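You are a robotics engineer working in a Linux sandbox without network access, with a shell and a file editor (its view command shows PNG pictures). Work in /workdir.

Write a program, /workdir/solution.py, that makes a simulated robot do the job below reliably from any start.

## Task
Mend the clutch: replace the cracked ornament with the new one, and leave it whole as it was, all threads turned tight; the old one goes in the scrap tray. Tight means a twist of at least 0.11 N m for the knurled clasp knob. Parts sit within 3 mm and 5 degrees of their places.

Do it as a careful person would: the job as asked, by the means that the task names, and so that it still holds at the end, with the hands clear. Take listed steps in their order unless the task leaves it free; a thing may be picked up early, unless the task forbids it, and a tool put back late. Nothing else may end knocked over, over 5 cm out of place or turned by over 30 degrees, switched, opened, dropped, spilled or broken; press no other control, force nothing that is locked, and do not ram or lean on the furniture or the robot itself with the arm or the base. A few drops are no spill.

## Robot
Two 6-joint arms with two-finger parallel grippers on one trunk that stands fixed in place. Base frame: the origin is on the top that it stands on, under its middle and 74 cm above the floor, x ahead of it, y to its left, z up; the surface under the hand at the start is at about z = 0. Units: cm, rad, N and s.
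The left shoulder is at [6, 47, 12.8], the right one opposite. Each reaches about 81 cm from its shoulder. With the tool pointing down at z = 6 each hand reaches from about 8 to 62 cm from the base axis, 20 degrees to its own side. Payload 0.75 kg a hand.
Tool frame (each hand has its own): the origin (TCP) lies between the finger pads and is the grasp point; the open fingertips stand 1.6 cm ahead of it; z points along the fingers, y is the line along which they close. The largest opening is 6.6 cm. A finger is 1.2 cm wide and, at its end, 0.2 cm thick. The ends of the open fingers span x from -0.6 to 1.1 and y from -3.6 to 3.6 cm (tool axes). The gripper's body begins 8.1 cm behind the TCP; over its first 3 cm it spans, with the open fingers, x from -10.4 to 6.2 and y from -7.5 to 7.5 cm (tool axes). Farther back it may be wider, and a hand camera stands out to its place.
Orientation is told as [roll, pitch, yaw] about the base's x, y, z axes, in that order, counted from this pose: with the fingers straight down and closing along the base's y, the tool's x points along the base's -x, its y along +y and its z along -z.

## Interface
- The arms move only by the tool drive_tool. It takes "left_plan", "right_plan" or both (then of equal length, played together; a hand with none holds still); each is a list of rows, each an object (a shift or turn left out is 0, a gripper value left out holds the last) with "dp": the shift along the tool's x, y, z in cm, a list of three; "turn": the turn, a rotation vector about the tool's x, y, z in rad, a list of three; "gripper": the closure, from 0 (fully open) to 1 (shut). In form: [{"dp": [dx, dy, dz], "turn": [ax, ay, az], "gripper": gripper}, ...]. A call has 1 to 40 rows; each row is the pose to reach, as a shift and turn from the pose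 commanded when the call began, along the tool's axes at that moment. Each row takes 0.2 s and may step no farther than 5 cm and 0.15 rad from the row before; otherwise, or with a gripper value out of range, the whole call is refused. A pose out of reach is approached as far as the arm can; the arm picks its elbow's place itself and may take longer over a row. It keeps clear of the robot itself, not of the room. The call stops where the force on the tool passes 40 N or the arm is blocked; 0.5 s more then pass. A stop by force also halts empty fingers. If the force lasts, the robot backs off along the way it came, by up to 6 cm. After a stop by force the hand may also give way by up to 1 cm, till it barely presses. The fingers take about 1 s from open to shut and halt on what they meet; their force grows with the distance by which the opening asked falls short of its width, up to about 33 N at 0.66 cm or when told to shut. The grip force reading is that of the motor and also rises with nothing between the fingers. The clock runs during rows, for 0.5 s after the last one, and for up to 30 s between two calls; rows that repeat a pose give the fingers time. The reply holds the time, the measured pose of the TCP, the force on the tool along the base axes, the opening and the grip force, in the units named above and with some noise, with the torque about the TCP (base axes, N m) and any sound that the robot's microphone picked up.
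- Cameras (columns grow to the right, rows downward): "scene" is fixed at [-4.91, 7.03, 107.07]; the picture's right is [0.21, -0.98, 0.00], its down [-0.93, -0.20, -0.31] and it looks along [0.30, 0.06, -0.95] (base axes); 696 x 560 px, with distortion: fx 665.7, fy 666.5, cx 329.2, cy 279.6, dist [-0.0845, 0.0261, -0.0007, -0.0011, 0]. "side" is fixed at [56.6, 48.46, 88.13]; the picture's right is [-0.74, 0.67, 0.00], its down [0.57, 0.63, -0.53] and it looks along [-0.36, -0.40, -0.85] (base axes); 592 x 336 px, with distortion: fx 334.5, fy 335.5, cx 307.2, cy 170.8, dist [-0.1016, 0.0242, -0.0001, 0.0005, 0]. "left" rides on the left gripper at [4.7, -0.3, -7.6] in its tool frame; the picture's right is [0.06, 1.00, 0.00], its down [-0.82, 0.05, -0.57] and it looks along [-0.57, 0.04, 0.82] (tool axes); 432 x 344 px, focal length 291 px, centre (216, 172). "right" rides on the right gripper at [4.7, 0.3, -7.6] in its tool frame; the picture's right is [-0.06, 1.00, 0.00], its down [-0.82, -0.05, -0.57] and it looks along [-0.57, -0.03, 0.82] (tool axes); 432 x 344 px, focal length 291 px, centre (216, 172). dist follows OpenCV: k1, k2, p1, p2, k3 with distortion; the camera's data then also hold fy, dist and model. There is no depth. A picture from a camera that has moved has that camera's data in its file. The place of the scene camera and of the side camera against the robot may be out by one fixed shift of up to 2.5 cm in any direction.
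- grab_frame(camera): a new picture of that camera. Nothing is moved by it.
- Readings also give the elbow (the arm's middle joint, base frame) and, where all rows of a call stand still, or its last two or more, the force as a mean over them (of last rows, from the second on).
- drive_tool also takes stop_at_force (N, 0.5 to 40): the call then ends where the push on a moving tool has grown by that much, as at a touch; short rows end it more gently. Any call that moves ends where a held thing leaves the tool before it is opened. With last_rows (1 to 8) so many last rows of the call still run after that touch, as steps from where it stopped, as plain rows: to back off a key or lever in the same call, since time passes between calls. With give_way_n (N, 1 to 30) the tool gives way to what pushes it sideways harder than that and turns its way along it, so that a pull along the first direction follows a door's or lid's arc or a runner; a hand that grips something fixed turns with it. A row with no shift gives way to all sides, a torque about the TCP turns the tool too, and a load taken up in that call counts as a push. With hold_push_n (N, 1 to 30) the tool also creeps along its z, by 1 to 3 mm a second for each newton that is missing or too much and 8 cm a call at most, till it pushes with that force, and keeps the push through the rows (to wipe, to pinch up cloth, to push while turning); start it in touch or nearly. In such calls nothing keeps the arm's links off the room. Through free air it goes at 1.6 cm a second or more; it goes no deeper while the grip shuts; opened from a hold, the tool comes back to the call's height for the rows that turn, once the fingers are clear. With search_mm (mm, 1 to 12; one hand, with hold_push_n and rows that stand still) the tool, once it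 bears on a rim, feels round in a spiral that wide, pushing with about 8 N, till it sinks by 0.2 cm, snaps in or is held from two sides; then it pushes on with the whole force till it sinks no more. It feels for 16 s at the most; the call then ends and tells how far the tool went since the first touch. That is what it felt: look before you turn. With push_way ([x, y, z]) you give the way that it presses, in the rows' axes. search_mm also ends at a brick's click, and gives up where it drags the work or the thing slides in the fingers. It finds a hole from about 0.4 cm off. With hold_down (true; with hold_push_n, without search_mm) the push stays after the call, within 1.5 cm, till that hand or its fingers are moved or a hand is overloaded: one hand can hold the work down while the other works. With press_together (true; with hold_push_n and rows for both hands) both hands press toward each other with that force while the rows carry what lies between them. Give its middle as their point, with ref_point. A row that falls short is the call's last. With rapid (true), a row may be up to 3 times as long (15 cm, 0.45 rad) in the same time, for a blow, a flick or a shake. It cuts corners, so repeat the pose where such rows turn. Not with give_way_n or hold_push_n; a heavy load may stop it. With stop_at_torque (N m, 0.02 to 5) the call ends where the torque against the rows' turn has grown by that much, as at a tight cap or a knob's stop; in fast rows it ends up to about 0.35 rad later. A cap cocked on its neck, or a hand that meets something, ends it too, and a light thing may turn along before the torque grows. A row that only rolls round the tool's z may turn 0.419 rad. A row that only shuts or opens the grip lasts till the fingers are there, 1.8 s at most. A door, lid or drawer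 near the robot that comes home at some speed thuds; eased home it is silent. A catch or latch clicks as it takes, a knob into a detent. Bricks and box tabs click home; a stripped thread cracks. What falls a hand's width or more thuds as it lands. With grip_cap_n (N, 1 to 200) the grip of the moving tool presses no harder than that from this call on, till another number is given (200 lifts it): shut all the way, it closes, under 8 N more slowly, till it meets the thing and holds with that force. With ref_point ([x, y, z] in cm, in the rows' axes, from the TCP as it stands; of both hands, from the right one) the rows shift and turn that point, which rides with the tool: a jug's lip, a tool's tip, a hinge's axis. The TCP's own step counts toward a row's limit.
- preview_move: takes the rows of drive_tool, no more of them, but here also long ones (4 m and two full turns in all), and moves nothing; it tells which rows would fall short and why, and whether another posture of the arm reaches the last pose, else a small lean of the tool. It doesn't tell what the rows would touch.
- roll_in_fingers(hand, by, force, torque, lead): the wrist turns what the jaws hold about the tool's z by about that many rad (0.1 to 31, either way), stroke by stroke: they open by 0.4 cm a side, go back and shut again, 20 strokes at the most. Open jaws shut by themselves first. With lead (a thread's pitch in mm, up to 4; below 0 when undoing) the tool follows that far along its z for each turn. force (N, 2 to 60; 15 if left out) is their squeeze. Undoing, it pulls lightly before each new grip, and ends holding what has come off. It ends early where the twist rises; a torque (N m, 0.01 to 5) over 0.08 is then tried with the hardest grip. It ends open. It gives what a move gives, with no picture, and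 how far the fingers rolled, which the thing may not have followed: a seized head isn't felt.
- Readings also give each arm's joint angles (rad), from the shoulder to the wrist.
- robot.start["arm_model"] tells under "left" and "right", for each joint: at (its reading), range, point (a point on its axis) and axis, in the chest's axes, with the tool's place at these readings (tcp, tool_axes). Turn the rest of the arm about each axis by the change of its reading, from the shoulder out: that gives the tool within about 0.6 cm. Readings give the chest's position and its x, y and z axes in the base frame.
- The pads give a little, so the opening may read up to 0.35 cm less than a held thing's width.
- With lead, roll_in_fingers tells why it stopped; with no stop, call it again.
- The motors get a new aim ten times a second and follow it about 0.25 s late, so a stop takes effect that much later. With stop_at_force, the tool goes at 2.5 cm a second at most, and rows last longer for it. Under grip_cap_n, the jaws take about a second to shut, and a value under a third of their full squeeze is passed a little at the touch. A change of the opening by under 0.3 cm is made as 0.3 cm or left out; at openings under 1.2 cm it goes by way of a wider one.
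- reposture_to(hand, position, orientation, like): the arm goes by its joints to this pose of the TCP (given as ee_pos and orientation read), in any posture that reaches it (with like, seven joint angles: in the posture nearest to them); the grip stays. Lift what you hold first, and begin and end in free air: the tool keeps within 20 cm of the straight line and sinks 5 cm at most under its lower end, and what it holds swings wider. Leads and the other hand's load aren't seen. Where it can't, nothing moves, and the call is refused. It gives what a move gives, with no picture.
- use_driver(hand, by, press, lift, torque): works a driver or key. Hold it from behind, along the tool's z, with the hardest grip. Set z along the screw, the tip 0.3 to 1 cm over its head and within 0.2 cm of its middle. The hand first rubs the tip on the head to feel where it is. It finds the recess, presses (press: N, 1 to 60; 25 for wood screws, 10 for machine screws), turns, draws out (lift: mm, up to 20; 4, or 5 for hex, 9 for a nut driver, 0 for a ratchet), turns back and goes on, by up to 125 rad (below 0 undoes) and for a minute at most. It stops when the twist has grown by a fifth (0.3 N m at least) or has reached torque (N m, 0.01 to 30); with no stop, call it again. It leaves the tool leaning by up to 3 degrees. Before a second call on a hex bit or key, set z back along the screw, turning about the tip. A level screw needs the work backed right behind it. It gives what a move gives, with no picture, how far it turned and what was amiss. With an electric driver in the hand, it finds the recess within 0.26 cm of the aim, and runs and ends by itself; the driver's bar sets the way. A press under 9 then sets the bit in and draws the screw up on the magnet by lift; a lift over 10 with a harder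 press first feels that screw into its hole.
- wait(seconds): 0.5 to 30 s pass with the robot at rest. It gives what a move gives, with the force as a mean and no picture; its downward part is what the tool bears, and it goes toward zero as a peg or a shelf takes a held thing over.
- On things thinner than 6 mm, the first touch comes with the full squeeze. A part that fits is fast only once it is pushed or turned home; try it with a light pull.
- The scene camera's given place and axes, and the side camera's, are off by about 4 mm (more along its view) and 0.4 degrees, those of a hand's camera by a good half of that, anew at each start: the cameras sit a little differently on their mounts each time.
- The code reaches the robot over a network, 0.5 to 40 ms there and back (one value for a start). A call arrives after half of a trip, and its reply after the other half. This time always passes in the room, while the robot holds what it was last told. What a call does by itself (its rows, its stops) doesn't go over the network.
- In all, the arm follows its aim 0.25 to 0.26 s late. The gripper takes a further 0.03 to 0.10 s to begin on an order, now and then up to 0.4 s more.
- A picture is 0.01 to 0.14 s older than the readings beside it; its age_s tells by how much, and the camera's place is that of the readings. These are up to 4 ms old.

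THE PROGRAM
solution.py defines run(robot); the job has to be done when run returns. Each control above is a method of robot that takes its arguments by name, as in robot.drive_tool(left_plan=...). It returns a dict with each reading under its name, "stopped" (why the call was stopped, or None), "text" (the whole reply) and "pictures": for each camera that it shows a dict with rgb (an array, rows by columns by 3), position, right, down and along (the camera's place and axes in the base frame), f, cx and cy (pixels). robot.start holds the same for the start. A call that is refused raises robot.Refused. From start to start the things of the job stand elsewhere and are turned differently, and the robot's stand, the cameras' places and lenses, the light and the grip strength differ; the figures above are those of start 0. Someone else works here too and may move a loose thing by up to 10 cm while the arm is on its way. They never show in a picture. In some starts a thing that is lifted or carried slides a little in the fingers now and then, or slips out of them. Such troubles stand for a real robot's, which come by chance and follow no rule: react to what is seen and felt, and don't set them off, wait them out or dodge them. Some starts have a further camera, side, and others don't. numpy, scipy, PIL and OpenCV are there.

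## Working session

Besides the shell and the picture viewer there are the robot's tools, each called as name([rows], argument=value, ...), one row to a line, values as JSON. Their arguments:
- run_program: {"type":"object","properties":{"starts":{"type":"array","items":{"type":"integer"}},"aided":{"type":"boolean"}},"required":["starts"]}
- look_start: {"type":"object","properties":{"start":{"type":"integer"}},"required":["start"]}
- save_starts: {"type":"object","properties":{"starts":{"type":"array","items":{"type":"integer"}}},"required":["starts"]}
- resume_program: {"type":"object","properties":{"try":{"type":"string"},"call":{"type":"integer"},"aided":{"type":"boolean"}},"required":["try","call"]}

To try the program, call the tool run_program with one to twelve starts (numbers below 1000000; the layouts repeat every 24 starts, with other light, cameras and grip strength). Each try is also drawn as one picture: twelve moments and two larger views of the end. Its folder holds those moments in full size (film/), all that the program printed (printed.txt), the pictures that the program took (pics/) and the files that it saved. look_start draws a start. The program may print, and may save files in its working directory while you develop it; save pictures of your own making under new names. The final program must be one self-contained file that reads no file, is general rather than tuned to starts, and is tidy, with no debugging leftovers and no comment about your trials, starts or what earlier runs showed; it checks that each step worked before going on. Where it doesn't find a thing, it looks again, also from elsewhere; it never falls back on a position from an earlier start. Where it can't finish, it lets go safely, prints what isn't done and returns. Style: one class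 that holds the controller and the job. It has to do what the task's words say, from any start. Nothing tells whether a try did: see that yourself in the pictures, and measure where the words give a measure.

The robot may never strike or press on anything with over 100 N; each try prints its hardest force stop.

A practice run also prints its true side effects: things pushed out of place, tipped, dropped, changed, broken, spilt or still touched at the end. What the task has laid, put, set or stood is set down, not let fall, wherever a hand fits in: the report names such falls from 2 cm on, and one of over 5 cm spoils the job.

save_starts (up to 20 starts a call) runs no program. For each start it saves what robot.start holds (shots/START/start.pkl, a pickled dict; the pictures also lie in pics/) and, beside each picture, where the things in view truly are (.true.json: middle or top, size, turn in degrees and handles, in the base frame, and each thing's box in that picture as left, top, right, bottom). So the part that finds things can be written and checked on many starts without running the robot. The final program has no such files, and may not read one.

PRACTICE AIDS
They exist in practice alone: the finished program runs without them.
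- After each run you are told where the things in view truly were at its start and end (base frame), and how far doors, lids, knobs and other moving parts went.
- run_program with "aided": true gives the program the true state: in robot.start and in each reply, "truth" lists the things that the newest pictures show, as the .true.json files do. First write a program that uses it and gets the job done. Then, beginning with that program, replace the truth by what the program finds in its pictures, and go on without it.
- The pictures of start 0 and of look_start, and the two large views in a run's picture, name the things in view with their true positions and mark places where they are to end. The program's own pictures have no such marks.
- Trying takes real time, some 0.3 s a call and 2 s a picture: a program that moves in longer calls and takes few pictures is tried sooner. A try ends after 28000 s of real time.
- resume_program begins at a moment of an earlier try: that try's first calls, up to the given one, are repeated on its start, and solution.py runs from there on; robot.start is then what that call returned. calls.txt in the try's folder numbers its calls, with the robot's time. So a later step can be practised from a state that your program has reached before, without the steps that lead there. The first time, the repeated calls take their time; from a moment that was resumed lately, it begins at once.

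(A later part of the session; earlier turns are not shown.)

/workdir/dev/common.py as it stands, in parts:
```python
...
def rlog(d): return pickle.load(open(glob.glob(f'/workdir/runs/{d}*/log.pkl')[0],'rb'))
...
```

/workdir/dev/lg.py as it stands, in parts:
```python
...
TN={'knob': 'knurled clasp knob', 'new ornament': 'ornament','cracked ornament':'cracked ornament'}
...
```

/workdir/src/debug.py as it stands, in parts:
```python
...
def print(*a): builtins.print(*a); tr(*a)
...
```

run_program(starts=[2,6,7,8,9,11,12,13,14,15,17,22], aided=true)

```text
start 2: the program ran to its end; ended at 339 s after 233 calls; force stops 0; side effects: none; picture: runs/019_start2/film.png
truly, at the start (base frame, cm): ornament middle [40.6, -8.0, 1.0], turned 121.0 degrees; knurled clasp knob middle [29.0, 0.0, 15.1], turned -90.0 degrees; cracked ornament middle [29.0, 0.0, 13.1], turned -90.0 degrees; scrap tray top [28.4, 34.4, 0.4], turned -128.0 degrees; box clutch middle [29.0, 0.0, 8.0], turned -90.0 degrees; scrap tray middle [28.4, 34.4, 1.3], turned -128.0 degrees; leaflet middle [60.1, -3.4, 13.3], turned -75.0 degrees
truly, at the end (base frame, cm): ornament middle [40.6, -8.0, 1.0], turned 121.0 degrees; knurled clasp knob middle [19.6, -14.7, 1.2], turned 117.0 degrees; cracked ornament middle [28.6, 34.5, 1.4], turned -124.0 degrees; scrap tray top [28.4, 34.4, 0.4], turned -128.0 degrees; scrap tray middle [28.4, 34.4, 1.3], turned -128.0 degrees
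Could not take the knob off: the knob slipped out of the fingers.
      !! 71 drive_tool stopped in row 1 (right hand): the held thing left the tool; the commanded pose is now the measured one [('heard', 'thud')]
Could not fit the new ornament: the new ornament is not where it was.
Could not fit the new ornament: the new ornament is not where it was.
Could not fit the new ornament: the new ornament is not where it was.
Could not fit the new ornament: the new ornament is not where it was.
Could not fit the new ornament: the new ornament is not where it was.
Could not fit the new ornament: the new ornament is not where it was.
Not done: fit the new ornament; screw the knob on tight.
real 292 cpu 32 sim 339.4

start 6: the program ran to its end; ended at 364 s after 269 calls; force stops 0; side effects: none; picture: runs/019_start6/film.png
truly, at the start (base frame, cm): ornament middle [16.6, -20.5, 1.0], turned 36.0 degrees; knurled clasp knob middle [24.0, 0.0, 15.1], turned -90.0 degrees; cracked ornament middle [24.0, 0.0, 13.1], turned -90.0 degrees; scrap tray top [17.6, 25.8, 0.4], turned -79.0 degrees; box clutch middle [24.0, 0.0, 8.0], turned -90.0 degrees; scrap tray middle [17.6, 25.8, 1.3], turned -79.0 degrees
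truly, at the end (base frame, cm): ornament middle [16.6, -20.5, 1.0], turned 36.0 degrees; knurled clasp knob middle [12.5, 2.8, 1.0], turned -130.0 degrees; cracked ornament middle [18.1, 25.5, 1.4], turned -131.0 degrees; scrap tray top [17.6, 25.8, 0.4], turned -79.0 degrees; scrap tray middle [17.6, 25.8, 1.3], turned -79.0 degrees; repair ticket middle [60.4, -33.0, 3.1], turned -90.0 degrees
Could not fit the new ornament: the new ornament is not where it was.
Could not fit the new ornament: the new ornament is not where it was.
Could not fit the new ornament: the new ornament is not where it was.
Could not fit the new ornament: the new ornament is not where it was.
Could not fit the new ornament: the new ornament is not where it was.
Could not fit the new ornament: the new ornament is not where it was.
Not done: fit the new ornament; screw the knob on tight.
real 312 cpu 30 sim 363.9

start 7: the program ran to its end; ended at 476 s after 393 calls; force stops 0; side effects: none; picture: runs/019_start7/film.png
truly, at the start (base frame, cm): ornament middle [27.1, 11.7, 1.0], turned -75.0 degrees; knurled clasp knob middle [11.0, 10.0, 15.1], turned 90.0 degrees; cracked ornament middle [11.0, 10.0, 13.1], turned 90.0 degrees; scrap tray top [19.7, -13.3, 0.4], turned 90.0 degrees; box clutch middle [11.0, 10.0, 8.0], turned 90.0 degrees
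truly, at the end (base frame, cm): ornament middle [11.0, 10.0, 13.1], turned -1.0 degrees; knurled clasp knob middle [11.0, 10.0, 15.1], turned -87.0 degrees; cracked ornament middle [20.1, -12.8, 1.4], turned 7.0 degrees; scrap tray top [19.7, -13.3, 0.4], turned 90.0 degrees; scrap tray middle [19.7, -13.3, 1.3], turned 90.0 degrees; box clutch middle [11.0, 10.0, 8.0], turned 89.0 degrees
Could not fit the new ornament: the new ornament is not where it was.
    [370-386 t466] tighten(left) -> 0.19
The clutch is mended.
real 437 cpu 20 sim 476.1

start 8: the program ran to its end; ended at 518 s after 416 calls; force stops 0; side effects: none; picture: runs/019_start8/film.png
truly, at the start (base frame, cm): ornament middle [20.5, -18.1, 1.0], turned 101.0 degrees; knurled clasp knob middle [29.0, -5.0, 15.1], turned -90.0 degrees; cracked ornament middle [29.0, -5.0, 13.1], turned -90.0 degrees; scrap tray top [40.9, 22.8, 0.4], turned -60.0 degrees; box clutch middle [29.0, -5.0, 8.0], turned -90.0 degrees; scrap tray middle [40.9, 22.8, 1.3], turned -60.0 degrees
truly, at the end (base frame, cm): ornament middle [29.0, -4.9, 13.1], turned -60.0 degrees; knurled clasp knob middle [29.0, -5.0, 15.1], turned -24.0 degrees; cracked ornament middle [40.8, 21.9, 1.4], turned -107.0 degrees; scrap tray top [40.9, 22.8, 0.4], turned -60.0 degrees; scrap tray middle [40.9, 22.8, 1.3], turned -60.0 degrees
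Could not fit the new ornament: the new ornament is not where it was.
Could not fit the new ornament: the new ornament is not where it was.
      !! 320 drive_tool stopped in row 9 (right hand): the held thing left the tool; the commanded pose is now the measured one []
Could not screw the knob on tight: the knob slipped out of the fingers.
    [388-408 t507] tighten(right) -> 0.26
The clutch is mended.
real 467 cpu 27 sim 517.6

start 9: the program ran to its end; ended at 348 s after 245 calls; force stops 0; side effects: none; picture: runs/019_start9/film.png
truly, at the start (base frame, cm): ornament middle [18.8, -4.8, 1.0], turned 50.0 degrees; knurled clasp knob middle [29.0, 0.0, 15.1], turned -90.0 degrees; cracked ornament middle [29.0, 0.0, 13.1], turned -90.0 degrees; scrap tray top [38.7, 32.8, 0.4], turned -83.0 degrees; box clutch middle [29.0, 0.0, 8.0], turned -90.0 degrees; scrap tray middle [38.7, 32.8, 1.3], turned -83.0 degrees; leaflet middle [68.6, 12.5, 13.3], turned -86.0 degrees
truly, at the end (base frame, cm): ornament middle [18.8, -4.8, 1.0], turned 50.0 degrees; knurled clasp knob middle [22.4, 2.6, 1.0], turned 16.0 degrees; cracked ornament middle [39.2, 32.5, 1.4], turned -118.0 degrees; scrap tray top [38.7, 32.8, 0.4], turned -83.0 degrees; scrap tray middle [38.7, 32.8, 1.3], turned -83.0 degrees
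      !! 95 drive_tool stopped in row 21 (left hand): the held thing left the tool; the commanded pose is now the measured one [('heard', 'thud')]
Could not take the knob off: the knob slipped out of the fingers.
Could not fit the new ornament: the new ornament is not where it was.
Could not fit the new ornament: the new ornament is not where it was.
Could not fit the new ornament: the new ornament is not where it was.
Could not fit the new ornament: the new ornament is not where it was.
Could not fit the new ornament: the new ornament is not where it was.
Could not fit the new ornament: the new ornament is not where it was.
Not done: fit the new ornament; screw the knob on tight.
real 292 cpu 29 sim 348.3

start 11: the program ran to its end; ended at 464 s after 372 calls; force stops 0; side effects: none; picture: runs/019_start11/film.png
truly, at the start (base frame, cm): ornament middle [30.8, -15.4, 1.0], turned -24.0 degrees; knurled clasp knob middle [29.0, 10.0, 15.1], turned -90.0 degrees; cracked ornament middle [29.0, 10.0, 13.1], turned -90.0 degrees; scrap tray top [24.2, 35.5, 0.4], turned -68.0 degrees; box clutch middle [29.0, 10.0, 8.0], turned -90.0 degrees; scrap tray middle [24.2, 35.5, 1.3], turned -68.0 degrees; leaflet middle [61.0, 12.1, 13.3], turned -92.0 degrees
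truly, at the end (base frame, cm): ornament middle [29.0, 10.1, 13.1], turned 30.0 degrees; knurled clasp knob middle [29.0, 10.1, 15.1], turned -26.0 degrees; cracked ornament middle [23.6, 35.0, 1.4], turned -117.0 degrees; scrap tray top [24.2, 35.5, 0.4], turned -68.0 degrees; scrap tray middle [24.2, 35.5, 1.3], turned -68.0 degrees; box clutch middle [29.0, 10.1, 8.0], turned -91.0 degrees
      !! 279 drive_tool stopped in row 9 (left hand): the held thing left the tool; the commanded pose is now the measured one []
Could not screw the knob on tight: the knob slipped out of the fingers.
    [352-365 t455] tighten(left) -> 0.30
The clutch is mended.
real 424 cpu 18 sim 464.3

start 12: the program ran to its end; ended at 364 s after 271 calls; force stops 0; side effects: none; picture: runs/019_start12/film.png
truly, at the start (base frame, cm): ornament middle [15.7, -19.0, 1.0], turned 71.0 degrees; knurled clasp knob middle [29.0, 0.0, 15.1], turned -90.0 degrees; cracked ornament middle [29.0, 0.0, 13.1], turned -90.0 degrees; scrap tray top [21.6, 22.2, 0.4], turned -93.0 degrees; box clutch middle [29.0, 0.0, 8.0], turned -90.0 degrees; scrap tray middle [21.6, 22.2, 1.3], turned -93.0 degrees; leaflet middle [66.4, -2.2, 13.3], turned -92.0 degrees
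truly, at the end (base frame, cm): ornament middle [15.7, -19.0, 1.0], turned 71.0 degrees; knurled clasp knob middle [18.6, 3.5, 1.0], turned -109.0 degrees; cracked ornament middle [22.3, 22.2, 1.4], turned -158.0 degrees; scrap tray top [21.6, 22.2, 0.4], turned -93.0 degrees; scrap tray middle [21.6, 22.2, 1.3], turned -93.0 degrees
Could not fit the new ornament: the new ornament is not where it was.
Could not fit the new ornament: the new ornament is not where it was.
Could not fit the new ornament: the new ornament is not where it was.
Could not fit the new ornament: the new ornament is not where it was.
Could not fit the new ornament: the new ornament is not where it was.
Could not fit the new ornament: the new ornament is not where it was.
Not done: fit the new ornament; screw the knob on tight.
real 319 cpu 31 sim 364.4

start 13: the program ran to its end; ended at 784 s after 652 calls; force stops 0; side effects: none; picture: runs/019_start13/film.png
truly, at the start (base frame, cm): ornament middle [6.4, -16.5, 1.0], turned -71.0 degrees; knurled clasp knob middle [24.0, -10.0, 15.1], turned -90.0 degrees; cracked ornament middle [24.0, -10.0, 13.1], turned -90.0 degrees; scrap tray top [39.6, 17.4, 0.4], turned -72.0 degrees; box clutch middle [24.0, -10.0, 8.0], turned -90.0 degrees; scrap tray middle [39.6, 17.4, 1.3], turned -72.0 degrees; thread spool middle [72.0, 46.0, 2.8], turned -90.0 degrees; repair ticket middle [60.4, -43.0, 3.1], turned -90.0 degrees; leaflet middle [62.3, -1.1, 13.3], turned -92.0 degrees; ribbon reel middle [70.8, 35.0, 1.3], turned -40.0 degrees
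truly, at the end (base frame, cm): ornament middle [6.4, -16.5, 1.0], turned -71.0 degrees; knurled clasp knob middle [13.8, -9.4, 1.0], turned 129.0 degrees; cracked ornament middle [41.0, 17.8, 1.4], turned -56.0 degrees; scrap tray top [39.6, 17.4, 0.4], turned -72.0 degrees; scrap tray middle [39.6, 17.4, 1.3], turned -72.0 degrees; box clutch middle [23.9, -9.9, 8.0], turned -90.0 degrees; repair ticket middle [60.4, -43.0, 3.1], turned -90.0 degrees
Could not put the cracked ornament in the tray: the tray does not keep still.
Could not put the cracked ornament in the tray: the tray does not keep still.
Could not put the cracked ornament in the tray: the tray does not keep still.
Could not put the cracked ornament in the tray: the tray does not keep still.
Could not fit the new ornament: the new ornament is not where it was.
Could not fit the new ornament: the new ornament is not where it was.
Could not fit the new ornament: the new ornament is not where it was.
Could not fit the new ornament: the new ornament is not where it was.
Could not fit the new ornament: the new ornament is not where it was.
Could not fit the new ornament: the new ornament is not where it was.
Not done: fit the new ornament; screw the knob on tight.
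real 652 cpu 55 sim 783.9

start 14: the program ran to its end; ended at 466 s after 374 calls; force stops 0; side effects: none; picture: runs/019_start14/film.png
truly, at the start (base frame, cm): ornament middle [17.5, -3.0, 1.0], turned -149.0 degrees; knurled clasp knob middle [29.0, 0.0, 15.1], turned -90.0 degrees; cracked ornament middle [29.0, 0.0, 13.1], turned -90.0 degrees; scrap tray top [22.8, 34.3, 0.4], turned -97.0 degrees; box clutch middle [29.0, 0.0, 8.0], turned -90.0 degrees; scrap tray middle [22.8, 34.3, 1.3], turned -97.0 degrees; leaflet middle [64.4, 3.2, 13.3], turned -83.0 degrees
truly, at the end (base frame, cm): ornament middle [29.1, 0.0, 13.1], turned 5.0 degrees; knurled clasp knob middle [29.0, 0.1, 15.1], turned 136.0 degrees; cracked ornament middle [22.7, 34.0, 1.4], turned -112.0 degrees; scrap tray top [22.8, 34.3, 0.4], turned -97.0 degrees; scrap tray middle [22.8, 34.3, 1.3], turned -97.0 degrees
    [340-367 t457] tighten(left) -> 0.22
The clutch is mended.
real 432 cpu 19 sim 466.4

start 15: the program ran to its end; ended at 480 s after 392 calls; force stops 0; side effects: none; picture: runs/019_start15/film.png
truly, at the start (base frame, cm): ornament middle [24.2, 23.3, 1.0], turned 167.0 degrees; knurled clasp knob middle [11.0, 10.0, 15.1], turned 90.0 degrees; cracked ornament middle [11.0, 10.0, 13.1], turned 90.0 degrees; scrap tray top [18.4, -19.5, 0.4], turned 57.0 degrees; scrap tray middle [18.4, -19.5, 1.3], turned 57.0 degrees
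truly, at the end (base frame, cm): ornament middle [10.9, 10.1, 13.1], turned -122.0 degrees; knurled clasp knob middle [11.0, 10.1, 15.1], turned -89.0 degrees; cracked ornament middle [18.3, -19.4, 1.4], turned 7.0 degrees; scrap tray top [18.4, -19.5, 0.4], turned 57.0 degrees; scrap tray middle [18.4, -19.5, 1.3], turned 57.0 degrees; box clutch middle [11.0, 10.1, 8.0], turned 90.0 degrees
Could not screw the knob on tight: the knob slipped out of the fingers.
    [371-385 t470] tighten(left) -> 0.26
The clutch is mended.
real 435 cpu 18 sim 480.5

start 17: the program ran to its end; ended at 615 s after 485 calls; force stops 0; side effects: none; picture: runs/019_start17/film.png
truly, at the start (base frame, cm): ornament middle [21.2, 8.9, 1.0], turned 57.0 degrees; knurled clasp knob middle [11.0, 10.0, 15.1], turned 90.0 degrees; cracked ornament middle [11.0, 10.0, 13.1], turned 90.0 degrees; scrap tray top [1.6, -13.6, 0.4], turned 89.0 degrees; box clutch middle [11.0, 10.0, 8.0], turned 90.0 degrees
truly, at the end (base frame, cm): ornament middle [10.9, 10.0, 13.1], turned 60.0 degrees; knurled clasp knob middle [11.0, 10.0, 15.1], turned -91.0 degrees; cracked ornament middle [0.0, -13.8, 1.4], turned -88.0 degrees; scrap tray top [1.6, -13.6, 0.4], turned 89.0 degrees; box clutch middle [11.0, 10.0, 8.0], turned 89.0 degrees
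Could not fit the new ornament: the new ornament is not where it was.
Could not fit the new ornament: the new ornament is not where it was.
Could not fit the new ornament: the new ornament is not where it was.
Could not fit the new ornament: the new ornament is not where it was.
    [433-450 t582] tighten(left) -> 0.11
    [457-478 t606] tighten(left) -> 0.23
The clutch is mended.
real 552 cpu 31 sim 614.9

start 22: the program ran to its end; ended at 566 s after 447 calls; force stops 0; side effects: none; picture: runs/019_start22/film.png
truly, at the start (base frame, cm): ornament middle [35.2, -7.8, 1.0], turned 77.0 degrees; knurled clasp knob middle [24.0, -5.0, 15.1], turned -90.0 degrees; cracked ornament middle [24.0, -5.0, 13.1], turned -90.0 degrees; scrap tray top [30.8, 27.5, 0.4], turned -92.0 degrees; box clutch middle [24.0, -5.0, 8.0], turned -90.0 degrees; scrap tray middle [30.8, 27.5, 1.3], turned -92.0 degrees; leaflet middle [57.5, 5.8, 13.3], turned -78.0 degrees
truly, at the end (base frame, cm): ornament middle [24.0, -5.0, 13.1], turned 34.0 degrees; knurled clasp knob middle [23.9, -5.1, 15.1], turned 61.0 degrees; cracked ornament middle [31.7, 26.8, 1.4], turned -126.0 degrees; scrap tray top [30.8, 27.5, 0.4], turned -92.0 degrees; scrap tray middle [30.8, 27.5, 1.3], turned -92.0 degrees; repair ticket middle [60.4, -38.0, 3.1], turned -90.0 degrees; box clutch middle [23.9, -5.1, 8.0], turned -90.0 degrees
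Could not fit the new ornament: the new ornament is not where it was.
Could not fit the new ornament: the new ornament is not where it was.
Could not fit the new ornament: the new ornament is not where it was.
      !! 361 drive_tool stopped in row 10 (right hand): the held thing left the tool; the commanded pose is now the measured one []
Could not screw the knob on tight: the knob slipped out of the fingers.
    [419-439 t556] tighten(right) -> 0.24
The clutch is mended.
real 492 cpu 31 sim 565.9
```

```bash
cd /workdir; grep -h "spot(.*new" runs/019_*/trace.txt | sed 's/.*spot/spot/' | awk '{print $4,$6,$8}' | sort | uniq -c | sort -k2,2 -k3n | head -60; for s in 11 15; do echo == $s; grep -n -B22 -A3 "Could not screw" runs/019_start$s/trace.txt | cut -c1-250; done
```

```text
      2 False  
      1 False 10 0.38
      1 False 11 0.41
      3 False 11 0.38
      1 False 12 0.45
      2 False 12 0.43
      1 False 13 0.43
      1 False 13 0.52
      2 False 13 0.48
      3 False 13 0.46
      3 False 13 0.50
      4 False 13 0.45
      3 False 14 0.48
      3 False 14 0.50
      3 False 14 0.54
      5 False 14 0.52
      1 False 15 0.50
      1 False 15 0.53
      2 False 15 0.54
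      1 True 14 0.57
      1 True 15 0.55
      1 True 15 0.58
      2 True 15 0.57
      1 True 16 0.55
      1 True 16 0.57
      1 True 16 0.59
      1 True 17 0.63
      1 True 17 0.83
      1 True 18 0.71
      1 True 19 0.71
      1 True 19 0.75
      2 True 19 0.81
      1 True 20 0.78
== 11
195-          [256-255 t297] watch_held(left,..) -> True hits 47 share 0.92 held T[0.19 0.01 0.8 ]z[0.2 0.1] rel [-0.7  -0.48  5.77] tilt 0.8 TRUE [-0.6 -0.5  5.6] tilt 1 yaw -33.0 cl [29.0, 10.1, 8.0] 0
196-          [256-255 t297] watch_clutch(left,..,True) -> True hits 158 share 0.93 clutch T[26.72  9.05 12.33]z[0.5 0.1] sd [0.28 0.41 0.25] rel [-0.68 -0.43  5.82] tilt 1.2 TRUE [-0.6 -0.5  5.6] tilt 1 yaw -33.0 cl [29.0, 10.1, 8.0] 0
197-        [255-255 t297] watch_both(left,True) -> True hits 158 share 0.93
198-        [256-258 t299] settle(left,T[26.95  9.02 18.33]z[-0.7  0. ]) -> None miss [ 0.02  0.14 -0.09] [ 0.  -0.1  0. ]
199-          [260-259 t299] watch_held(left,..) -> True hits 48 share 0.96 held T[0.21 0.   0.77]z[0.2 0.1] rel [0.04 0.14 5.14] tilt 0.1 TRUE [0.1 0.1 5. ] tilt 1 yaw -32.0 cl [29.0, 10.1, 8.0] 0
200-          [260-259 t299] watch_clutch(left,..,False) -> True hits 125 share 0.89 clutch T[26.71  9.11 12.43]z[0.3 0. ] sd [0.28 0.41 0.25] rel [0.02 0.08 5.09] tilt 0.2 TRUE [0.1 0.1 5. ] tilt 1 yaw -32.0 cl [29.0, 10.1, 8.0] 0
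201-        [259-259 t299] watch_both(left,False) -> True hits 125 share 0.89
202-        [260-266 t304] slide(left,[ 0.21 -0.    1.77],T[26.71  9.11 12.43]z[0.3 0. ],3.05) -> True rel [-0.03  0.02  3.92] tilt 0.8 TRUE [0.1 0.1 3.7] tilt 1 yaw -32.0 cl [29.0, 10.1, 8.0] 0
203-          [268-267 t304] watch_held(left,..) -> True hits 42 share 0.84 held T[ 0.17 -0.    0.83]z[0.1 0.1] rel [0.02 0.01 3.85] tilt 0.7 TRUE [0.1 0.1 3.7] tilt 1 yaw -32.0 cl [29.0, 10.1, 8.0] 0
204-          [268-267 t304] watch_clutch(left,..,False) -> True hits 115 share 0.88 clutch T[26.62  9.05 12.44]z[0.2 0.1] sd [0.28 0.41 0.24] rel [0.09 0.09 3.83] tilt 0.6 TRUE [0.1 0.1 3.7] tilt 1 yaw -32.0 cl [29.0, 10.1, 8.0] 0
205-        [267-267 t304] watch_both(left,False) -> True hits 115 share 0.88
206-        [268-269 t306] centre(left,[ 0.17 -0.    1.83],T[26.62  9.05 12.44]z[0.2 0.1],0.06) -> None rel [0.05 0.03 3.74] tilt 0.8 TRUE [0.  0.  3.6] tilt 2 yaw -32.0 cl [29.0, 10.1, 8.0] 0
207-        [270-277 t312] slide(left,[ 0.17 -0.    1.83],T[26.62  9.05 12.44]z[0.2 0.1],2.20,0.10,0.18) -> False rel [ 0.06 -0.01  3.54] tilt 2.0 TRUE [0.  0.  3.5] tilt 0 yaw -33.0 cl [29.0, 10.1, 8.0] 0
208-          [279-278 t312] watch_held(left,..) -> True hits 45 share 0.88 held T[0.19 0.01 0.79]z[0.2 0. ] rel [0.04 0.   3.58] tilt 2.0 TRUE [0.  0.  3.5] tilt 0 yaw -33.0 cl [29.0, 10.1, 8.0] 0
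209-          [279-278 t312] watch_clutch(left,..,True) -> True hits 156 share 0.88 clutch T[26.7   9.06 12.46]z[0.4 0.1] sd [0.28 0.41 0.24] rel [-0.04 -0.01  3.56] tilt 2.1 TRUE [0.  0.  3.5] tilt 0 yaw -33.0 cl [29.0, 10.1, 8.0] 0
210-        [278-278 t312] watch_both(left,True) -> True hits 156 share 0.88
211-        [279-278 t312] caught(left) -> True
212-      [252-278 t312] offer(left,-0.17,0) -> None
213-      !! 279 drive_tool stopped in row 9 (left hand): the held thing left the tool; the commanded pose is now the measured one []
214-      [279-279 t315] stroke(left,2.60,0.20) -> RAISED undone 42.0 tw 0.02 open 0.0 F [0.8, -2.3, 1.1] M [0.04, -0.03, 0.02]
215-    [252-279 t315] start_thread(left,-0.17) -> RAISED
216-  [226-279 t315] put_knob_on(False) -> RAISED
217:Could not screw the knob on tight: the knob slipped out of the fingers.
218-      [281-283 t324] travel(left,T[28.   45.12 28.  ]z[ 0. -0.]) -> None
219-    [281-283 t324] park(left) -> None
220-    [285-284 t325] park(right) -> None
== 15
196-        [277-279 t316] travel(left,T[10.96 10.3  19.28]z[-1.1  0.6]) -> None
197-          [281-280 t316] watch_held(left,..) -> True hits 43 share 0.80 held T[0.09 0.02 0.94]z[0.1 0.2] rel [ 0.22 -0.01  5.18] tilt 0.8 TRUE [ 0.4 -0.1  5. ] tilt 1 yaw -84.0 cl [10.9, 10.1, 8.0] 0
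198-          [281-280 t316] watch_clutch(left,..,True) -> True hits 106 share 0.75 clutch T[10.72 10.4  12.61]z[0.3 0.1] sd [0.16 0.43 0.24] rel [ 0.3  -0.04  5.15] tilt 1.5 TRUE [ 0.4 -0.1  5. ] tilt 1 yaw -84.0 cl [10.9, 10.1, 8.0] 0
199-        [280-280 t316] watch_both(left,True) -> True hits 106 share 0.75
200-        [281-284 t319] settle(left,T[10.85 10.39 18.75]z[-0.4  0.1]) -> None miss [0.03 0.02 0.14] [ 0.16 -0.21 -0.46]
201-          [286-285 t319] watch_held(left,..) -> True hits 46 share 0.85 held T[0.08 0.02 0.96]z[0.  0.2] rel [0.07 0.02 5.32] tilt 0.2 TRUE [0.1 0.  5.3] tilt 1 yaw -83.0 cl [10.9, 10.1, 8.0] 0
202-          [286-285 t319] watch_clutch(left,..,False) -> True hits 108 share 0.77 clutch T[10.8  10.39 12.57]z[0.2 0.1] sd [0.16 0.43 0.24] rel [0.01 0.03 5.32] tilt 0.2 TRUE [0.1 0.  5.3] tilt 1 yaw -83.0 cl [10.9, 10.1, 8.0] 0
203-        [285-285 t319] watch_both(left,False) -> True hits 108 share 0.77
204-        [286-294 t326] slide(left,[0.08 0.02 1.96],T[10.8  10.39 12.57]z[0.2 0.1],3.05) -> True rel [0.09 0.01 4.01] tilt 0.8 TRUE [0.2 0.  4. ] tilt 1 yaw -83.0 cl [10.9, 10.1, 8.0] 0
205-          [296-295 t326] watch_held(left,..) -> True hits 40 share 0.75 held T[0.09 0.03 0.93]z[0.  0.2] rel [0.07 0.01 4.04] tilt 0.9 TRUE [0.2 0.  4. ] tilt 1 yaw -83.0 cl [10.9, 10.1, 8.0] 0
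206-          [296-295 t326] watch_clutch(left,..,False) -> True hits 103 share 0.75 clutch T[10.77 10.39 12.53]z[0.1 0.1] sd [0.16 0.43 0.24] rel [0.08 0.   4.09] tilt 0.9 TRUE [0.2 0.  4. ] tilt 1 yaw -83.0 cl [10.9, 10.1, 8.0] 0
207-        [295-295 t326] watch_both(left,False) -> True hits 103 share 0.75
208-        [296-298 t328] centre(left,[0.09 0.03 1.93],T[10.77 10.39 12.53]z[0.1 0.1],0.06) -> None rel [0.08 0.02 4.09] tilt 0.8 TRUE [0.2 0.  4. ] tilt 1 yaw -83.0 cl [10.9, 10.1, 8.0] 0
209-        [299-304 t332] slide(left,[0.09 0.03 1.93],T[10.77 10.39 12.53]z[0.1 0.1],2.20,0.10,0.18) -> False rel [-0.06 -0.03  3.6 ] tilt 1.3 TRUE [0.  0.  3.5] tilt 0 yaw -82.0 cl [11.0, 10.1, 8.0] 0
210-          [306-305 t332] watch_held(left,..) -> True hits 47 share 0.89 held T[0.1  0.05 0.94]z[-0.1  0.2] rel [-0.07 -0.02  3.59] tilt 1.2 TRUE [0.  0.  3.5] tilt 0 yaw -82.0 cl [11.0, 10.1, 8.0] 0
211-          [306-305 t332] watch_clutch(left,..,True) -> True hits 97 share 0.71 clutch T[10.77 10.33 12.59]z[-0.1  0.2] sd [0.16 0.43 0.24] rel [-0.06  0.04  3.53] tilt 1.1 TRUE [0.  0.  3.5] tilt 0 yaw -82.0 cl [11.0, 10.1, 8.0] 0
212-        [305-305 t332] watch_both(left,True) -> True hits 97 share 0.71
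213-        [306-305 t332] caught(left) -> True
214-      [277-305 t332] offer(left,0.06,0) -> None
215-      [306-306 t334] stroke(left,2.60,0.20) -> RAISED undone 42.1 tw -0.13 open 1.83 F [-1.6, -6.9, 5.2] M [0.19, 0.07, -0.13]
216-    [277-306 t334] start_thread(left,0.06) -> RAISED
217-  [258-306 t334] put_knob_on(False) -> RAISED
218:Could not screw the knob on tight: the knob slipped out of the fingers.
219-      [308-310 t345] travel(left,T[28.   45.12 28.  ]z[ 0. -0.]) -> None
220-    [308-310 t345] park(left) -> None
221-    [312-311 t346] park(right) -> None
```

```bash
cd /workdir && for s in 2 9; do echo == $s; grep -n -B12 -A14 "Could not take" runs/019_start$s/trace.txt | cut -c1-230; done
```

```text
== 2
60-    [58-58 t88] stroke(right,2.60) -> True rel [ 0.01 -0.11  3.44] tilt 0.4 TRUE [0.  0.  3.4] tilt 0 yaw -79.0 cl [28.9, -0.1, 8.0] 0 undone 31.7 tw -0.09 open 2.29 F [-4.8, -7.5, 0.4] M [0.09, 0.06, -0.09]
61-      [61-61 t94] centre(right,[0.10,0,0.85],T[29.99 -0.65 15.84]z[-0.1  0. ],0.11) -> None
62-      [62-62 t95] grasp(right,knob,T[29.99 -0.65 15.84]z[-0.1  0. ]) -> None rel [0.   0.02 3.34] tilt 0.1 TRUE [0.1 0.  3.4] tilt 0 yaw -78.0 cl [28.9, -0.1, 8.0] 0 undone 31.7 tw -0.07 open 2.38 F [4.1, 7.9, 2.0] M [-0.02, -0
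63-    [59-62 t95] regrip(right,-2.60) -> None
64-    [63-63 t98] stroke(right,2.60) -> True rel [ 0.1  -0.1   3.51] tilt 0.6 TRUE [0.  0.  3.4] tilt 0 yaw -141.0 cl [28.9, -0.1, 8.0] 0 undone 36.9 tw -0.11 open 2.38 F [3.9, 9.2, 3.7] M [-0.14, 0.02, -0.11]
65-      [66-65 t102] centre(right,[0.10,0,0.85],T[29.99 -0.65 15.91]z[-0.1  0. ],0.11) -> None
66-      [66-66 t103] grasp(right,knob,T[29.99 -0.65 15.91]z[-0.1  0. ]) -> None rel [0.05 0.12 3.38] tilt 0.3 TRUE [0.  0.  3.4] tilt 0 yaw -141.0 cl [29.0, -0.1, 8.0] 0 undone 36.9 tw 0.10 open 2.4 F [4.1, 6.7, 0.7] M [-0.03, 0.
67-    [64-66 t103] regrip(right,-2.60) -> None
68-    [67-67 t107] stroke(right,2.60) -> True rel [ 0.13 -0.13  3.68] tilt 0.3 TRUE [-0.1 -0.1  3.8] tilt 1 yaw 156.0 cl [29.0, -0.1, 8.0] 0 undone 42.0 tw -0.11 open 2.4 F [-3.3, -6.7, -3.4] M [-0.01, -0.07, -0.11]
69-      [68-70 t109] slide(right,[0.17 0.06 0.78],T[30.   -0.65 12.44]z[-0.1  0. ],4.28,0.15) -> RAISED
70-    [68-70 t109] lift_off(right) -> RAISED
71-  [14-70 t109] take_knob_off(False) -> RAISED
72:Could not take the knob off: the knob slipped out of the fingers.
73-      !! 71 drive_tool stopped in row 1 (right hand): the held thing left the tool; the commanded pose is now the measured one [('heard', 'thud')]
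74-    [72-71 t110] park(left) -> None
75-      [73-75 t120] travel(right,T[ 28.   -45.12  28.  ]z[0. 0.]) -> None
76-    [73-75 t120] park(right) -> None
77-  [71-75 t120] let_go() -> None
78-      [76-75 t120] park(left) -> None
79-    [76-75 t120] use(right) -> None
80-        [76-76 t124] travel(right,T[28.37 -3.18 20.82]z[0. 0.]) -> None
81-      [76-76 t124] face(right,[29.99 -0.65 15.44],15,0) -> None
82-      [78-77 t124] watch_clutch(right,..,True) -> True hits 122 share 1.00 clutch T[29.98 -0.68 12.46]z[0. 0.] sd [0.31 0.55 0.32]
83-        [78-78 t126] travel(right,T[30.96 -3.53 20.85]z[-0.  0.]) -> None
84-      [78-78 t126] face(right,[29.98 -0.68 15.46],15,0.80) -> None
85-      [80-79 t126] watch_clutch(right,..,True) -> True hits 116 share 1.00 clutch T[29.95 -0.71 12.35]z[-1.6  0.3] sd [0.3  0.55 0.32]
86-    [76-79 t126] height_on_stud(right,knob) -> None hits 116 share 1.00
== 9
77-        [94-93 t128] watch_held(left,..) -> True hits 53 share 0.98 held T[-0.01 -0.02  0.77]z[1.2 0.6] rel [-0.06  0.04  4.9 ] tilt 0.6 TRUE [0.  0.  4.9] tilt 2 yaw 168.0 cl [28.9, 0.1, 8.0] 0
78-        [94-93 t128] watch_clutch(left,..,True) -> True hits 52 share 0.96 clutch T[29.36  0.33 12.18]z[-0.5  0.2] sd [0.27 0.53 0.33] rel [-0.04 -0.    4.94] tilt 0.4 TRUE [0.  0.  4.9] tilt 2 yaw 168.0 cl [28.9, 0.1, 8.0] 0
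79-      [93-93 t128] watch_both(left,True) -> True hits 52 share 0.96
80-    [88-93 t128] lift_off(left) -> True
81-      [94-93 t128] free_spot(left,knob,-0.02) -> [18.48  5.82  1.16]
82-          [94-93 t128] plan(knob,[[18.48  5.82  1.16]],[left],[-0.02]) -> {arm=left lean=-0.02 yaws=[-2.78]}
83-        [94-93 t128] grip_pose(left,knob,[18.48  5.82  1.16],-0.02,[-0.01 -0.02  0.77]) -> T[18.48  5.79  1.93]z[1.  0.4]
84-      !! 95 drive_tool stopped in row 21 (left hand): the held thing left the tool; the commanded pose is now the measured one [('heard', 'thud')]
85-        [94-95 t135] travel(left,T[18.48  5.79  5.43]z[1.  0.4]) -> RAISED
86-      [94-95 t135] hover(left,[18.48  5.82  1.16],-0.02) -> RAISED
87-    [94-95 t135] set_aside(left) -> RAISED
88-  [14-95 t135] take_knob_off(False) -> RAISED
89:Could not take the knob off: the knob slipped out of the fingers.
90-      [97-97 t140] travel(left,T[28.   45.12 28.  ]z[ 0. -0.]) -> None
91-    [97-97 t140] park(left) -> None
92-    [99-98 t141] park(right) -> None
93-  [96-98 t141] let_go() -> None
94-      [99-98 t141] park(right) -> None
95-    [99-98 t141] use(left) -> None
96-        [99-99 t145] travel(left,T[27.68  3.09 20.82]z[ 0. -0.]) -> None
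97-      [99-99 t145] face(left,[29.34  0.34 15.18],15,0) -> None
98-      [101-100 t145] watch_clutch(left,..,True) -> True hits 121 share 0.98 clutch T[29.3   0.32 12.24]z[-0.4 -0.1] sd [0.28 0.54 0.32]
99-        [101-101 t148] travel(left,T[26.09  0.73 20.88]z[ 0. -0.]) -> None
100-      [101-101 t148] face(left,[29.27  0.32 15.24],15,0.80) -> None
101-      [103-102 t148] watch_clutch(left,..,True) -> True hits 179 share 0.96 clutch T[29.29  0.34 12.24]z[-0.1  0.3] sd [0.28 0.54 0.32]
102-    [99-102 t148] height_on_stud(left,knob) -> None hits 179 share 0.96
103-  [99-102 t148] take_knob_off(True) -> None
```

```bash
cd /workdir/dev && cat > c2.py <<'E'
from lg import *
L=[x for x in rlog(sys.argv[1]) if x[0]!='state']; side=sys.argv[2]; name=TN[sys.argv[5]] if len(sys.argv)>5 else TN['knob']
for n in range(int(sys.argv[3]),int(sys.argv[4])+1):
    nm,k,r=L[n]; T={t['name']:t for t in r.get('truth',[]) if 'centre' in t}
    t=T.get(name); c=T.get('box clutch'); s=f'{n} {nm[:5]} '
    if nm=='drive_tool':
        rows=k[side+'_plan'] if side+'_plan' in k else []
        s+=f"t{r['time']:.1f} rows {len(rows)} {({a:np.round(b,2).tolist() for a,b in rows[-1].items()} if rows else '')} pos {r[side+'_ee_pos']} F {r[side+'_contact_force']} op {r[side+'_opening']} g {r[side+'_grasp_force']} j6 {r[side+'_joint angles'][6]}"
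    print(s,t and (t['centre'],t['tilt'],t['yaw']),c and (c['centre'],c['tilt']))
E
python3 c2.py 019_start11 left 275 286; echo; python3 c2.py 019_start15 left 302 312; echo;  python3 c2.py 019_start8 right 316 324; echo; python3 c2.py 019_start22 right 357 365; echo; python3 c2.py 019_start2 right 66 76; echo; python3 c2.py 019_start9 left 92 100
```

```text
275 drive t310.5 rows 1 {'dp': [0.08, 0.04, 0.18], 'turn': [-0.0, 0.0, 0.0]} pos [28.89, 9.12, 16.52] F [5.2, -7.0, 9.0] op 2.34 g 33.1 j6 0.853 ([29.0, 10.1, 15.6], 0, -33.0) ([29.0, 10.1, 8.0], 0)
276 drive t311.2 rows 1 {'dp': [0.02, 0.0, 0.18], 'turn': [0.0, 0.0, 0.0]} pos [28.88, 9.12, 16.52] F [4.9, -6.1, 11.1] op 2.34 g 33.3 j6 0.853 ([29.0, 10.1, 15.6], 0, -33.0) ([29.0, 10.1, 8.0], 0)
277 drive t311.9 rows 1 {'dp': [-0.01, -0.0, -0.12], 'turn': [-0.0, -0.0, -0.0]} pos [28.88, 9.12, 16.53] F [3.8, -6.2, 9.0] op 2.34 g 33.3 j6 0.853 ([29.0, 10.1, 15.6], 0, -33.0) ([29.0, 10.1, 8.0], 0)
278 grab_  ([29.0, 10.1, 15.6], 0, -33.0) ([29.0, 10.1, 8.0], 0)
279 drive t314.8 rows 9 {'turn': [0.0, 0.0, -1.75]} pos [27.45, 8.05, 16.65] F [0.8, -2.3, 1.1] op 0.0 g 23.5 j6 2.457 ([29.0, 10.1, 15.5], 0, -91.0) ([29.0, 10.1, 8.0], 0)
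280 drive t316.3 rows 1 {'gripper': 0.0} pos [27.19, 7.97, 16.76] F [-0.8, -0.3, 0.6] op 6.59 g 0.0 j6 2.452 ([29.0, 10.1, 15.5], 0, -61.0) ([29.0, 10.1, 8.0], 0)
281 drive t317.4 rows 2 {'dp': [-0.01, -0.05, -4.28], 'turn': [0.01, 0.02, -0.01]} pos [26.97, 8.36, 19.93] F [0.2, -0.8, -3.6] op 6.59 g 0.1 j6 2.452 ([29.0, 10.1, 15.5], 0, -61.0) ([29.0, 10.1, 8.0], 0)
282 drive t322.1 rows 21 {'dp': [-27.82, 4.0, -7.0], 'turn': [-0.07, -0.08, 1.03]} pos [28.55, 36.54, 26.21] F [4.1, -2.5, 2.5] op 6.59 g 0.1 j6 0.808 ([29.0, 10.1, 15.5], 0, -61.0) ([29.0, 10.1, 8.0], 0)
283 drive t324.2 rows 8 {'dp': [-3.9, 9.24, -1.48], 'turn': [-0.03, 0.01, 0.36]} pos [28.81, 46.73, 27.69] F [-3.3, -1.6, -4.2] op 6.59 g 0.0 j6 0.026 ([29.0, 10.1, 15.5], 0, -61.0) ([29.0, 10.1, 8.0], 0)
284 drive t325.0 rows 0  pos [28.81, 46.74, 27.7] F [-2.5, -0.9, -3.1] op 6.59 g 0.1 j6 0.026 ([29.0, 10.1, 15.5], 0, -61.0) ([29.0, 10.1, 8.0], 0)
285 drive t328.3 rows 13 {'dp': [1.64, -35.26, 4.67], 'turn': [0.06, -0.06, 1.08]} pos [26.89, 12.29, 21.01] F [-3.5, 5.8, -3.2] op 6.59 g 0.0 j6 -0.035 ([29.0, 10.1, 15.5], 0, -61.0) ([29.0, 10.1, 8.0], 0)
286 grab_  ([29.0, 10.1, 15.5], 0, -61.0) ([29.0, 10.1, 8.0], 0)

302 drive t330.9 rows 1 {'dp': [-0.06, 0.05, 0.18], 'turn': [-0.0, 0.0, -0.0]} pos [10.45, 9.69, 16.97] F [0.4, -1.2, 7.5] op 2.4 g 33.3 j6 1.48 ([11.0, 10.1, 15.6], 0, -83.0) ([11.0, 10.1, 8.0], 0)
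303 drive t331.7 rows 1 {'dp': [-0.01, 0.01, 0.18], 'turn': [-0.0, -0.0, -0.0]} pos [10.45, 9.7, 16.97] F [2.9, -3.2, 9.8] op 2.4 g 32.9 j6 1.48 ([11.0, 10.1, 15.6], 0, -82.0) ([11.0, 10.1, 8.0], 0)
304 drive t332.4 rows 1 {'dp': [0.0, -0.0, -0.07], 'turn': [0.0, 0.0, 0.0]} pos [10.45, 9.7, 16.97] F [0.7, -3.0, 9.8] op 2.4 g 33.5 j6 1.48 ([11.0, 10.1, 15.6], 0, -82.0) ([11.0, 10.1, 8.0], 0)
305 grab_  ([11.0, 10.1, 15.6], 0, -82.0) ([11.0, 10.1, 8.0], 0)
306 drive t334.4 rows 6 {'turn': [0.0, 0.0, -1.13]} pos [9.97, 9.06, 17.16] F [-1.6, -6.9, 5.2] op 1.83 g 33.2 j6 2.597 ([11.0, 10.4, 15.8], 2, -82.0) ([10.9, 10.2, 8.2], 2)
307 drive t336.1 rows 1 {'gripper': 0.0} pos [9.94, 9.07, 17.17] F [-0.3, 2.3, -0.2] op 6.57 g 0.0 j6 2.604 ([11.0, 10.1, 15.6], 0, -81.0) ([11.0, 10.1, 8.0], 0)
308 drive t337.2 rows 2 {'dp': [1.29, 0.14, -5.4], 'turn': [0.03, 0.06, 0.01]} pos [10.0, 8.94, 21.13] F [-0.7, -0.5, -2.7] op 6.57 g 0.0 j6 2.615 ([11.0, 10.1, 15.6], 0, -81.0) ([11.0, 10.1, 8.0], 0)
309 drive t342.0 rows 21 {'dp': [-25.91, -2.05, -7.42], 'turn': [0.03, -0.08, 0.8]} pos [22.09, 32.44, 26.65] F [1.7, -2.7, 2.0] op 6.57 g 0.0 j6 1.08 ([11.0, 10.1, 15.6], 0, -81.0) ([11.0, 10.1, 8.0], 0)
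310 drive t344.8 rows 11 {'dp': [-10.04, 8.57, -2.88], 'turn': [-0.03, -0.03, 0.4]} pos [28.09, 44.19, 28.72] F [-3.6, -1.4, -4.9] op 6.57 g 0.0 j6 0.065 ([11.0, 10.1, 15.6], 0, -81.0) ([11.0, 10.1, 8.0], 0)
311 drive t345.5 rows 0  pos [28.1, 44.19, 28.73] F [-3.5, -0.8, -3.8] op 6.57 g 0.1 j6 0.065 ([11.0, 10.1, 15.6], 0, -81.0) ([11.0, 10.1, 8.0], 0)
312 drive t349.0 rows 14 {'dp': [18.2, -32.35, 6.78], 'turn': [0.08, 0.05, 1.43]} pos [9.58, 12.49, 21.8] F [-0.5, 5.4, -2.7] op 6.57 g 0.2 j6 0.005 ([11.0, 10.1, 15.6], 0, -81.0) ([11.0, 10.1, 8.0], 0)

316 drive t370.0 rows 1 {'dp': [-0.0, -0.01, 0.18], 'turn': [0.0, -0.0, 0.0]} pos [28.8, -4.58, 16.74] F [3.4, 6.4, 4.7] op 2.34 g 33.5 j6 0.881 ([29.0, -5.0, 15.6], 0, -17.0) ([29.0, -5.0, 8.0], 0)
317 drive t370.7 rows 1 {'dp': [0.0, -0.01, 0.18], 'turn': [0.0, -0.0, 0.0]} pos [28.8, -4.58, 16.74] F [3.8, 6.2, 8.5] op 2.34 g 32.8 j6 0.881 ([29.0, -5.0, 15.6], 0, -17.0) ([29.0, -5.0, 8.0], 0)
318 drive t371.4 rows 1 {'dp': [-0.0, 0.01, -0.18], 'turn': [-0.0, 0.0, -0.0]} pos [28.8, -4.59, 16.74] F [3.6, 4.9, 5.2] op 2.34 g 32.8 j6 0.881 ([29.0, -5.0, 15.6], 0, -17.0) ([29.0, -5.0, 8.0], 0)
319 grab_  ([29.0, -5.0, 15.6], 0, -17.0) ([29.0, -5.0, 8.0], 0)
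320 drive t374.2 rows 18 {'turn': [0.0, 0.0, -3.48]} pos [29.27, -5.6, 17.46] F [-1.6, -2.9, -0.1] op 0.0 g 24.0 j6 -0.726 ([29.3, -4.4, 16.0], 3, -15.0) ([29.1, -4.8, 8.4], 3)
321 drive t374.9 rows 0  pos [29.28, -5.61, 17.46] F [-1.0, -2.6, -1.4] op 0.0 g 24.1 j6 -0.726 ([29.3, -4.4, 15.9], 3, -15.0) ([29.1, -4.8, 8.4], 3)
322 drive t376.4 rows 1 {'gripper': 0.0} pos [29.49, -5.71, 17.45] F [-1.3, -4.1, -2.5] op 6.56 g 0.2 j6 -0.723 ([29.0, -4.9, 15.6], 0, -20.0) ([29.0, -4.9, 8.0], 0)
323 drive t377.4 rows 2 {'dp': [-0.14, 0.04, -4.07], 'turn': [0.01, -0.02, 0.0]} pos [29.44, -5.69, 20.87] F [-0.3, -0.7, -3.3] op 6.56 g 0.1 j6 -0.721 ([29.0, -4.9, 15.6], 0, -20.0) ([29.0, -4.9, 8.0], 0)
324 drive t381.0 rows 15 {'dp': [37.89, 8.88, -8.73], 'turn': [0.05, 0.01, 1.76]} pos [28.11, -44.82, 27.8] F [2.7, 0.1, -0.5] op 6.56 g 0.0 j6 0.056 ([29.0, -4.9, 15.6], 0, -20.0) None

357 drive t423.6 rows 1 {'dp': [-0.01, -0.0, 0.18], 'turn': [0.0, -0.0, 0.0]} pos [23.9, -5.55, 16.65] F [1.7, 5.0, 7.6] op 2.3 g 25.0 j6 1.157 ([24.1, -5.0, 15.6], 0, 68.0) ([24.1, -5.0, 8.0], 0)
358 drive t424.3 rows 1 {'dp': [-0.01, -0.0, 0.18], 'turn': [0.0, -0.0, 0.0]} pos [23.91, -5.56, 16.64] F [1.0, 5.1, 9.4] op 2.3 g 25.0 j6 1.157 ([24.1, -5.0, 15.6], 0, 68.0) ([24.1, -5.0, 8.0], 0)
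359 drive t425.0 rows 1 {'dp': [0.01, 0.0, -0.18], 'turn': [-0.0, 0.0, -0.0]} pos [23.91, -5.56, 16.64] F [0.5, 2.0, 5.0] op 2.3 g 24.8 j6 1.157 ([24.1, -5.0, 15.6], 0, 68.0) ([24.1, -5.0, 8.0], 0)
360 grab_  ([24.1, -5.0, 15.6], 0, 68.0) ([24.1, -5.0, 8.0], 0)
361 drive t428.1 rows 19 {'turn': [0.0, 0.0, -3.76]} pos [24.54, -6.48, 17.06] F [1.0, 2.6, 1.4] op 0.0 g 19.4 j6 -0.759 ([24.3, -4.4, 16.0], 3, 69.0) ([24.1, -4.8, 8.4], 3)
362 drive t428.9 rows 0  pos [24.54, -6.49, 17.06] F [0.2, 2.1, 1.3] op 0.0 g 19.8 j6 -0.759 ([24.3, -4.4, 15.9], 3, 69.0) ([24.1, -4.8, 8.4], 3)
363 drive t430.4 rows 1 {'gripper': 0.0} pos [24.61, -6.6, 17.08] F [-2.7, -4.8, -2.0] op 6.54 g 0.0 j6 -0.757 ([24.0, -4.9, 15.6], 0, 68.0) ([24.0, -4.9, 8.0], 0)
364 drive t431.5 rows 2 {'dp': [0.38, -0.18, -4.3], 'turn': [0.01, -0.01, 0.0]} pos [24.73, -6.71, 20.43] F [0.4, 0.8, -2.2] op 6.54 g 0.1 j6 -0.759 ([24.0, -4.9, 15.6], 0, 68.0) ([24.0, -4.9, 8.0], 0)
365 drive t435.2 rows 16 {'dp': [36.24, 9.12, -7.69], 'turn': [0.01, -0.05, 1.83]} pos [27.22, -44.25, 27.85] F [2.2, 0.5, -1.3] op 6.54 g 0.0 j6 0.019 ([24.0, -4.9, 15.6], 0, 68.0) None

66 drive t103.4 rows 1 {'gripper': 1.0} pos [28.85, -0.24, 16.62] F [4.1, 6.7, 0.7] op 2.4 g 27.5 j6 2.594 ([29.0, -0.1, 15.5], 0, -141.0) ([29.0, -0.1, 8.0], 0)
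67 drive t106.7 rows 14 {'turn': [0.0, 0.0, -5.2]} pos [28.84, -0.34, 16.93] F [-3.3, -6.7, -3.4] op 2.4 g 27.8 j6 -2.583 ([28.9, -0.2, 15.9], 1, 156.0) ([29.0, -0.1, 8.0], 0)
68 drive t107.4 rows 1 {'dp': [-0.09, -0.23, -0.29], 'turn': [0.0, 0.0, -0.01]} pos [28.83, -0.3, 16.93] F [-0.6, -1.4, -1.8] op 2.4 g 27.1 j6 -2.597 ([28.9, -0.1, 15.9], 1, 157.0) ([29.0, -0.1, 8.0], 0)
69 drive t108.1 rows 1 {'dp': [-0.11, -0.19, -0.29], 'turn': [0.0, 0.0, -0.0]} pos [28.78, -0.39, 17.07] F [-1.9, -4.4, -3.3] op 2.4 g 26.8 j6 -2.599 ([28.9, -0.2, 16.0], 1, 157.0) ([29.0, -0.1, 8.0], 0)
70 drive t108.8 rows 1 {'dp': [-0.06, -0.22, -0.29], 'turn': [0.0, 0.0, -0.0]} pos [28.59, -0.25, 17.68] F [-3.5, -6.7, -2.0] op 2.52 g 0.0 j6 -2.599 ([28.5, -0.2, 15.6], 19, 150.0) ([29.0, -0.1, 8.0], 0)
71 drive t109.9 rows 0  pos [28.43, -0.05, 18.21] F [-1.0, -1.5, -0.6] op 0.0 g 16.8 j6 -2.597 ([19.6, -14.2, 1.3], 95, 122.0) ([29.0, -0.1, 8.0], 0)
72 drive t111.4 rows 1 {'gripper': 0.0} pos [28.43, -0.08, 18.21] F [-1.0, -0.5, -0.4] op 6.57 g 0.0 j6 -2.597 ([19.6, -14.7, 1.2], 83, 117.0) ([29.0, -0.1, 8.0], 0)
73 drive t112.5 rows 2 {'dp': [-0.22, 0.21, -3.66], 'turn': [0.01, 0.02, 0.01]} pos [28.29, -0.42, 21.16] F [-3.2, -5.8, -4.1] op 6.57 g 0.0 j6 -2.595 ([19.6, -14.7, 1.2], 83, 117.0) ([29.0, -0.1, 8.0], 0)
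74 drive t117.2 rows 21 {'dp': [-16.76, 24.76, -6.03], 'turn': [0.03, 0.02, 2.54]} pos [27.75, -30.7, 26.0] F [4.1, 3.7, 2.6] op 6.57 g 0.1 j6 -0.579 ([19.6, -14.7, 1.2], 83, 117.0) ([29.0, -0.1, 8.0], 0)
75 drive t119.8 rows 10 {'dp': [12.51, -4.95, -2.81], 'turn': [0.01, -0.01, 1.14]} pos [27.16, -44.28, 27.92] F [1.5, 0.5, -1.3] op 6.57 g 0.1 j6 0.038 ([19.6, -14.7, 1.2], 83, 117.0) None
76 drive t123.5 rows 15 {'dp': [-0.97, 40.65, 8.7], 'turn': [-0.01, 0.05, -1.09]} pos [27.13, -3.34, 22.03] F [-5.9, -11.2, -5.2] op 6.57 g 0.2 j6 0.0 ([19.6, -14.7, 1.2], 83, 117.0) ([29.0, -0.1, 8.0], 0)

92 drive t128.4 rows 1 {'dp': [0.07, 0.04, -0.3], 'turn': [0.0, 0.0, 0.0]} pos [28.93, 0.12, 17.79] F [-4.6, 10.1, -4.8] op 2.4 g 32.9 j6 2.601 ([28.9, 0.1, 17.0], 2, 168.0) ([28.9, 0.1, 8.0], 0)
93 grab_  ([28.9, 0.1, 17.0], 2, 168.0) ([28.9, 0.1, 8.0], 0)
94 drive t129.8 rows 2 {'dp': [0.01, 0.39, -3.84], 'turn': [0.0, 0.02, 0.0]} pos [28.68, 0.34, 21.42] F [-4.8, 11.2, -5.2] op 2.4 g 33.3 j6 2.604 ([28.7, 0.4, 20.6], 2, 168.0) ([28.9, 0.1, 8.0], 0)
95 drive t134.7 rows 21 {'dp': [-2.84, 6.77, 0.02], 'turn': [-0.02, -0.01, 2.57]} pos [22.26, 3.33, 20.76] F [1.0, -1.4, 0.4] op 0.0 g 23.5 j6 0.15 ([22.4, 2.6, 1.0], 0, 16.0) ([28.9, 0.1, 8.0], 0)
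96 drive t136.2 rows 1 {'gripper': 0.0} pos [22.23, 3.37, 20.76] F [-1.2, 2.5, -1.5] op 6.6 g 0.0 j6 0.152 ([22.4, 2.6, 1.0], 0, 16.0) ([28.9, 0.1, 8.0], 0)
97 drive t140.1 rows 16 {'dp': [33.36, 24.67, -8.11], 'turn': [0.0, -0.02, -1.08]} pos [27.12, 44.41, 27.93] F [-0.1, -1.5, -3.9] op 6.6 g 0.1 j6 0.11 ([22.4, 2.6, 1.0], 0, 16.0) None
98 drive t140.8 rows 0  pos [27.12, 44.41, 27.94] F [0.8, -0.6, -3.0] op 6.6 g 0.1 j6 0.11 ([22.4, 2.6, 1.0], 0, 16.0) None
99 drive t144.8 rows 16 {'dp': [1.62, -41.49, 7.44], 'turn': [0.02, 0.02, 1.11]} pos [26.71, 3.26, 22.06] F [-4.4, 8.9, -3.7] op 6.6 g 0.0 j6 0.051 ([22.4, 2.6, 1.0], 0, 16.0) ([28.9, 0.1, 8.0], 0)
100 grab_  ([22.4, 2.6, 1.0], 0, 16.0) ([28.9, 0.1, 8.0], 0)
```

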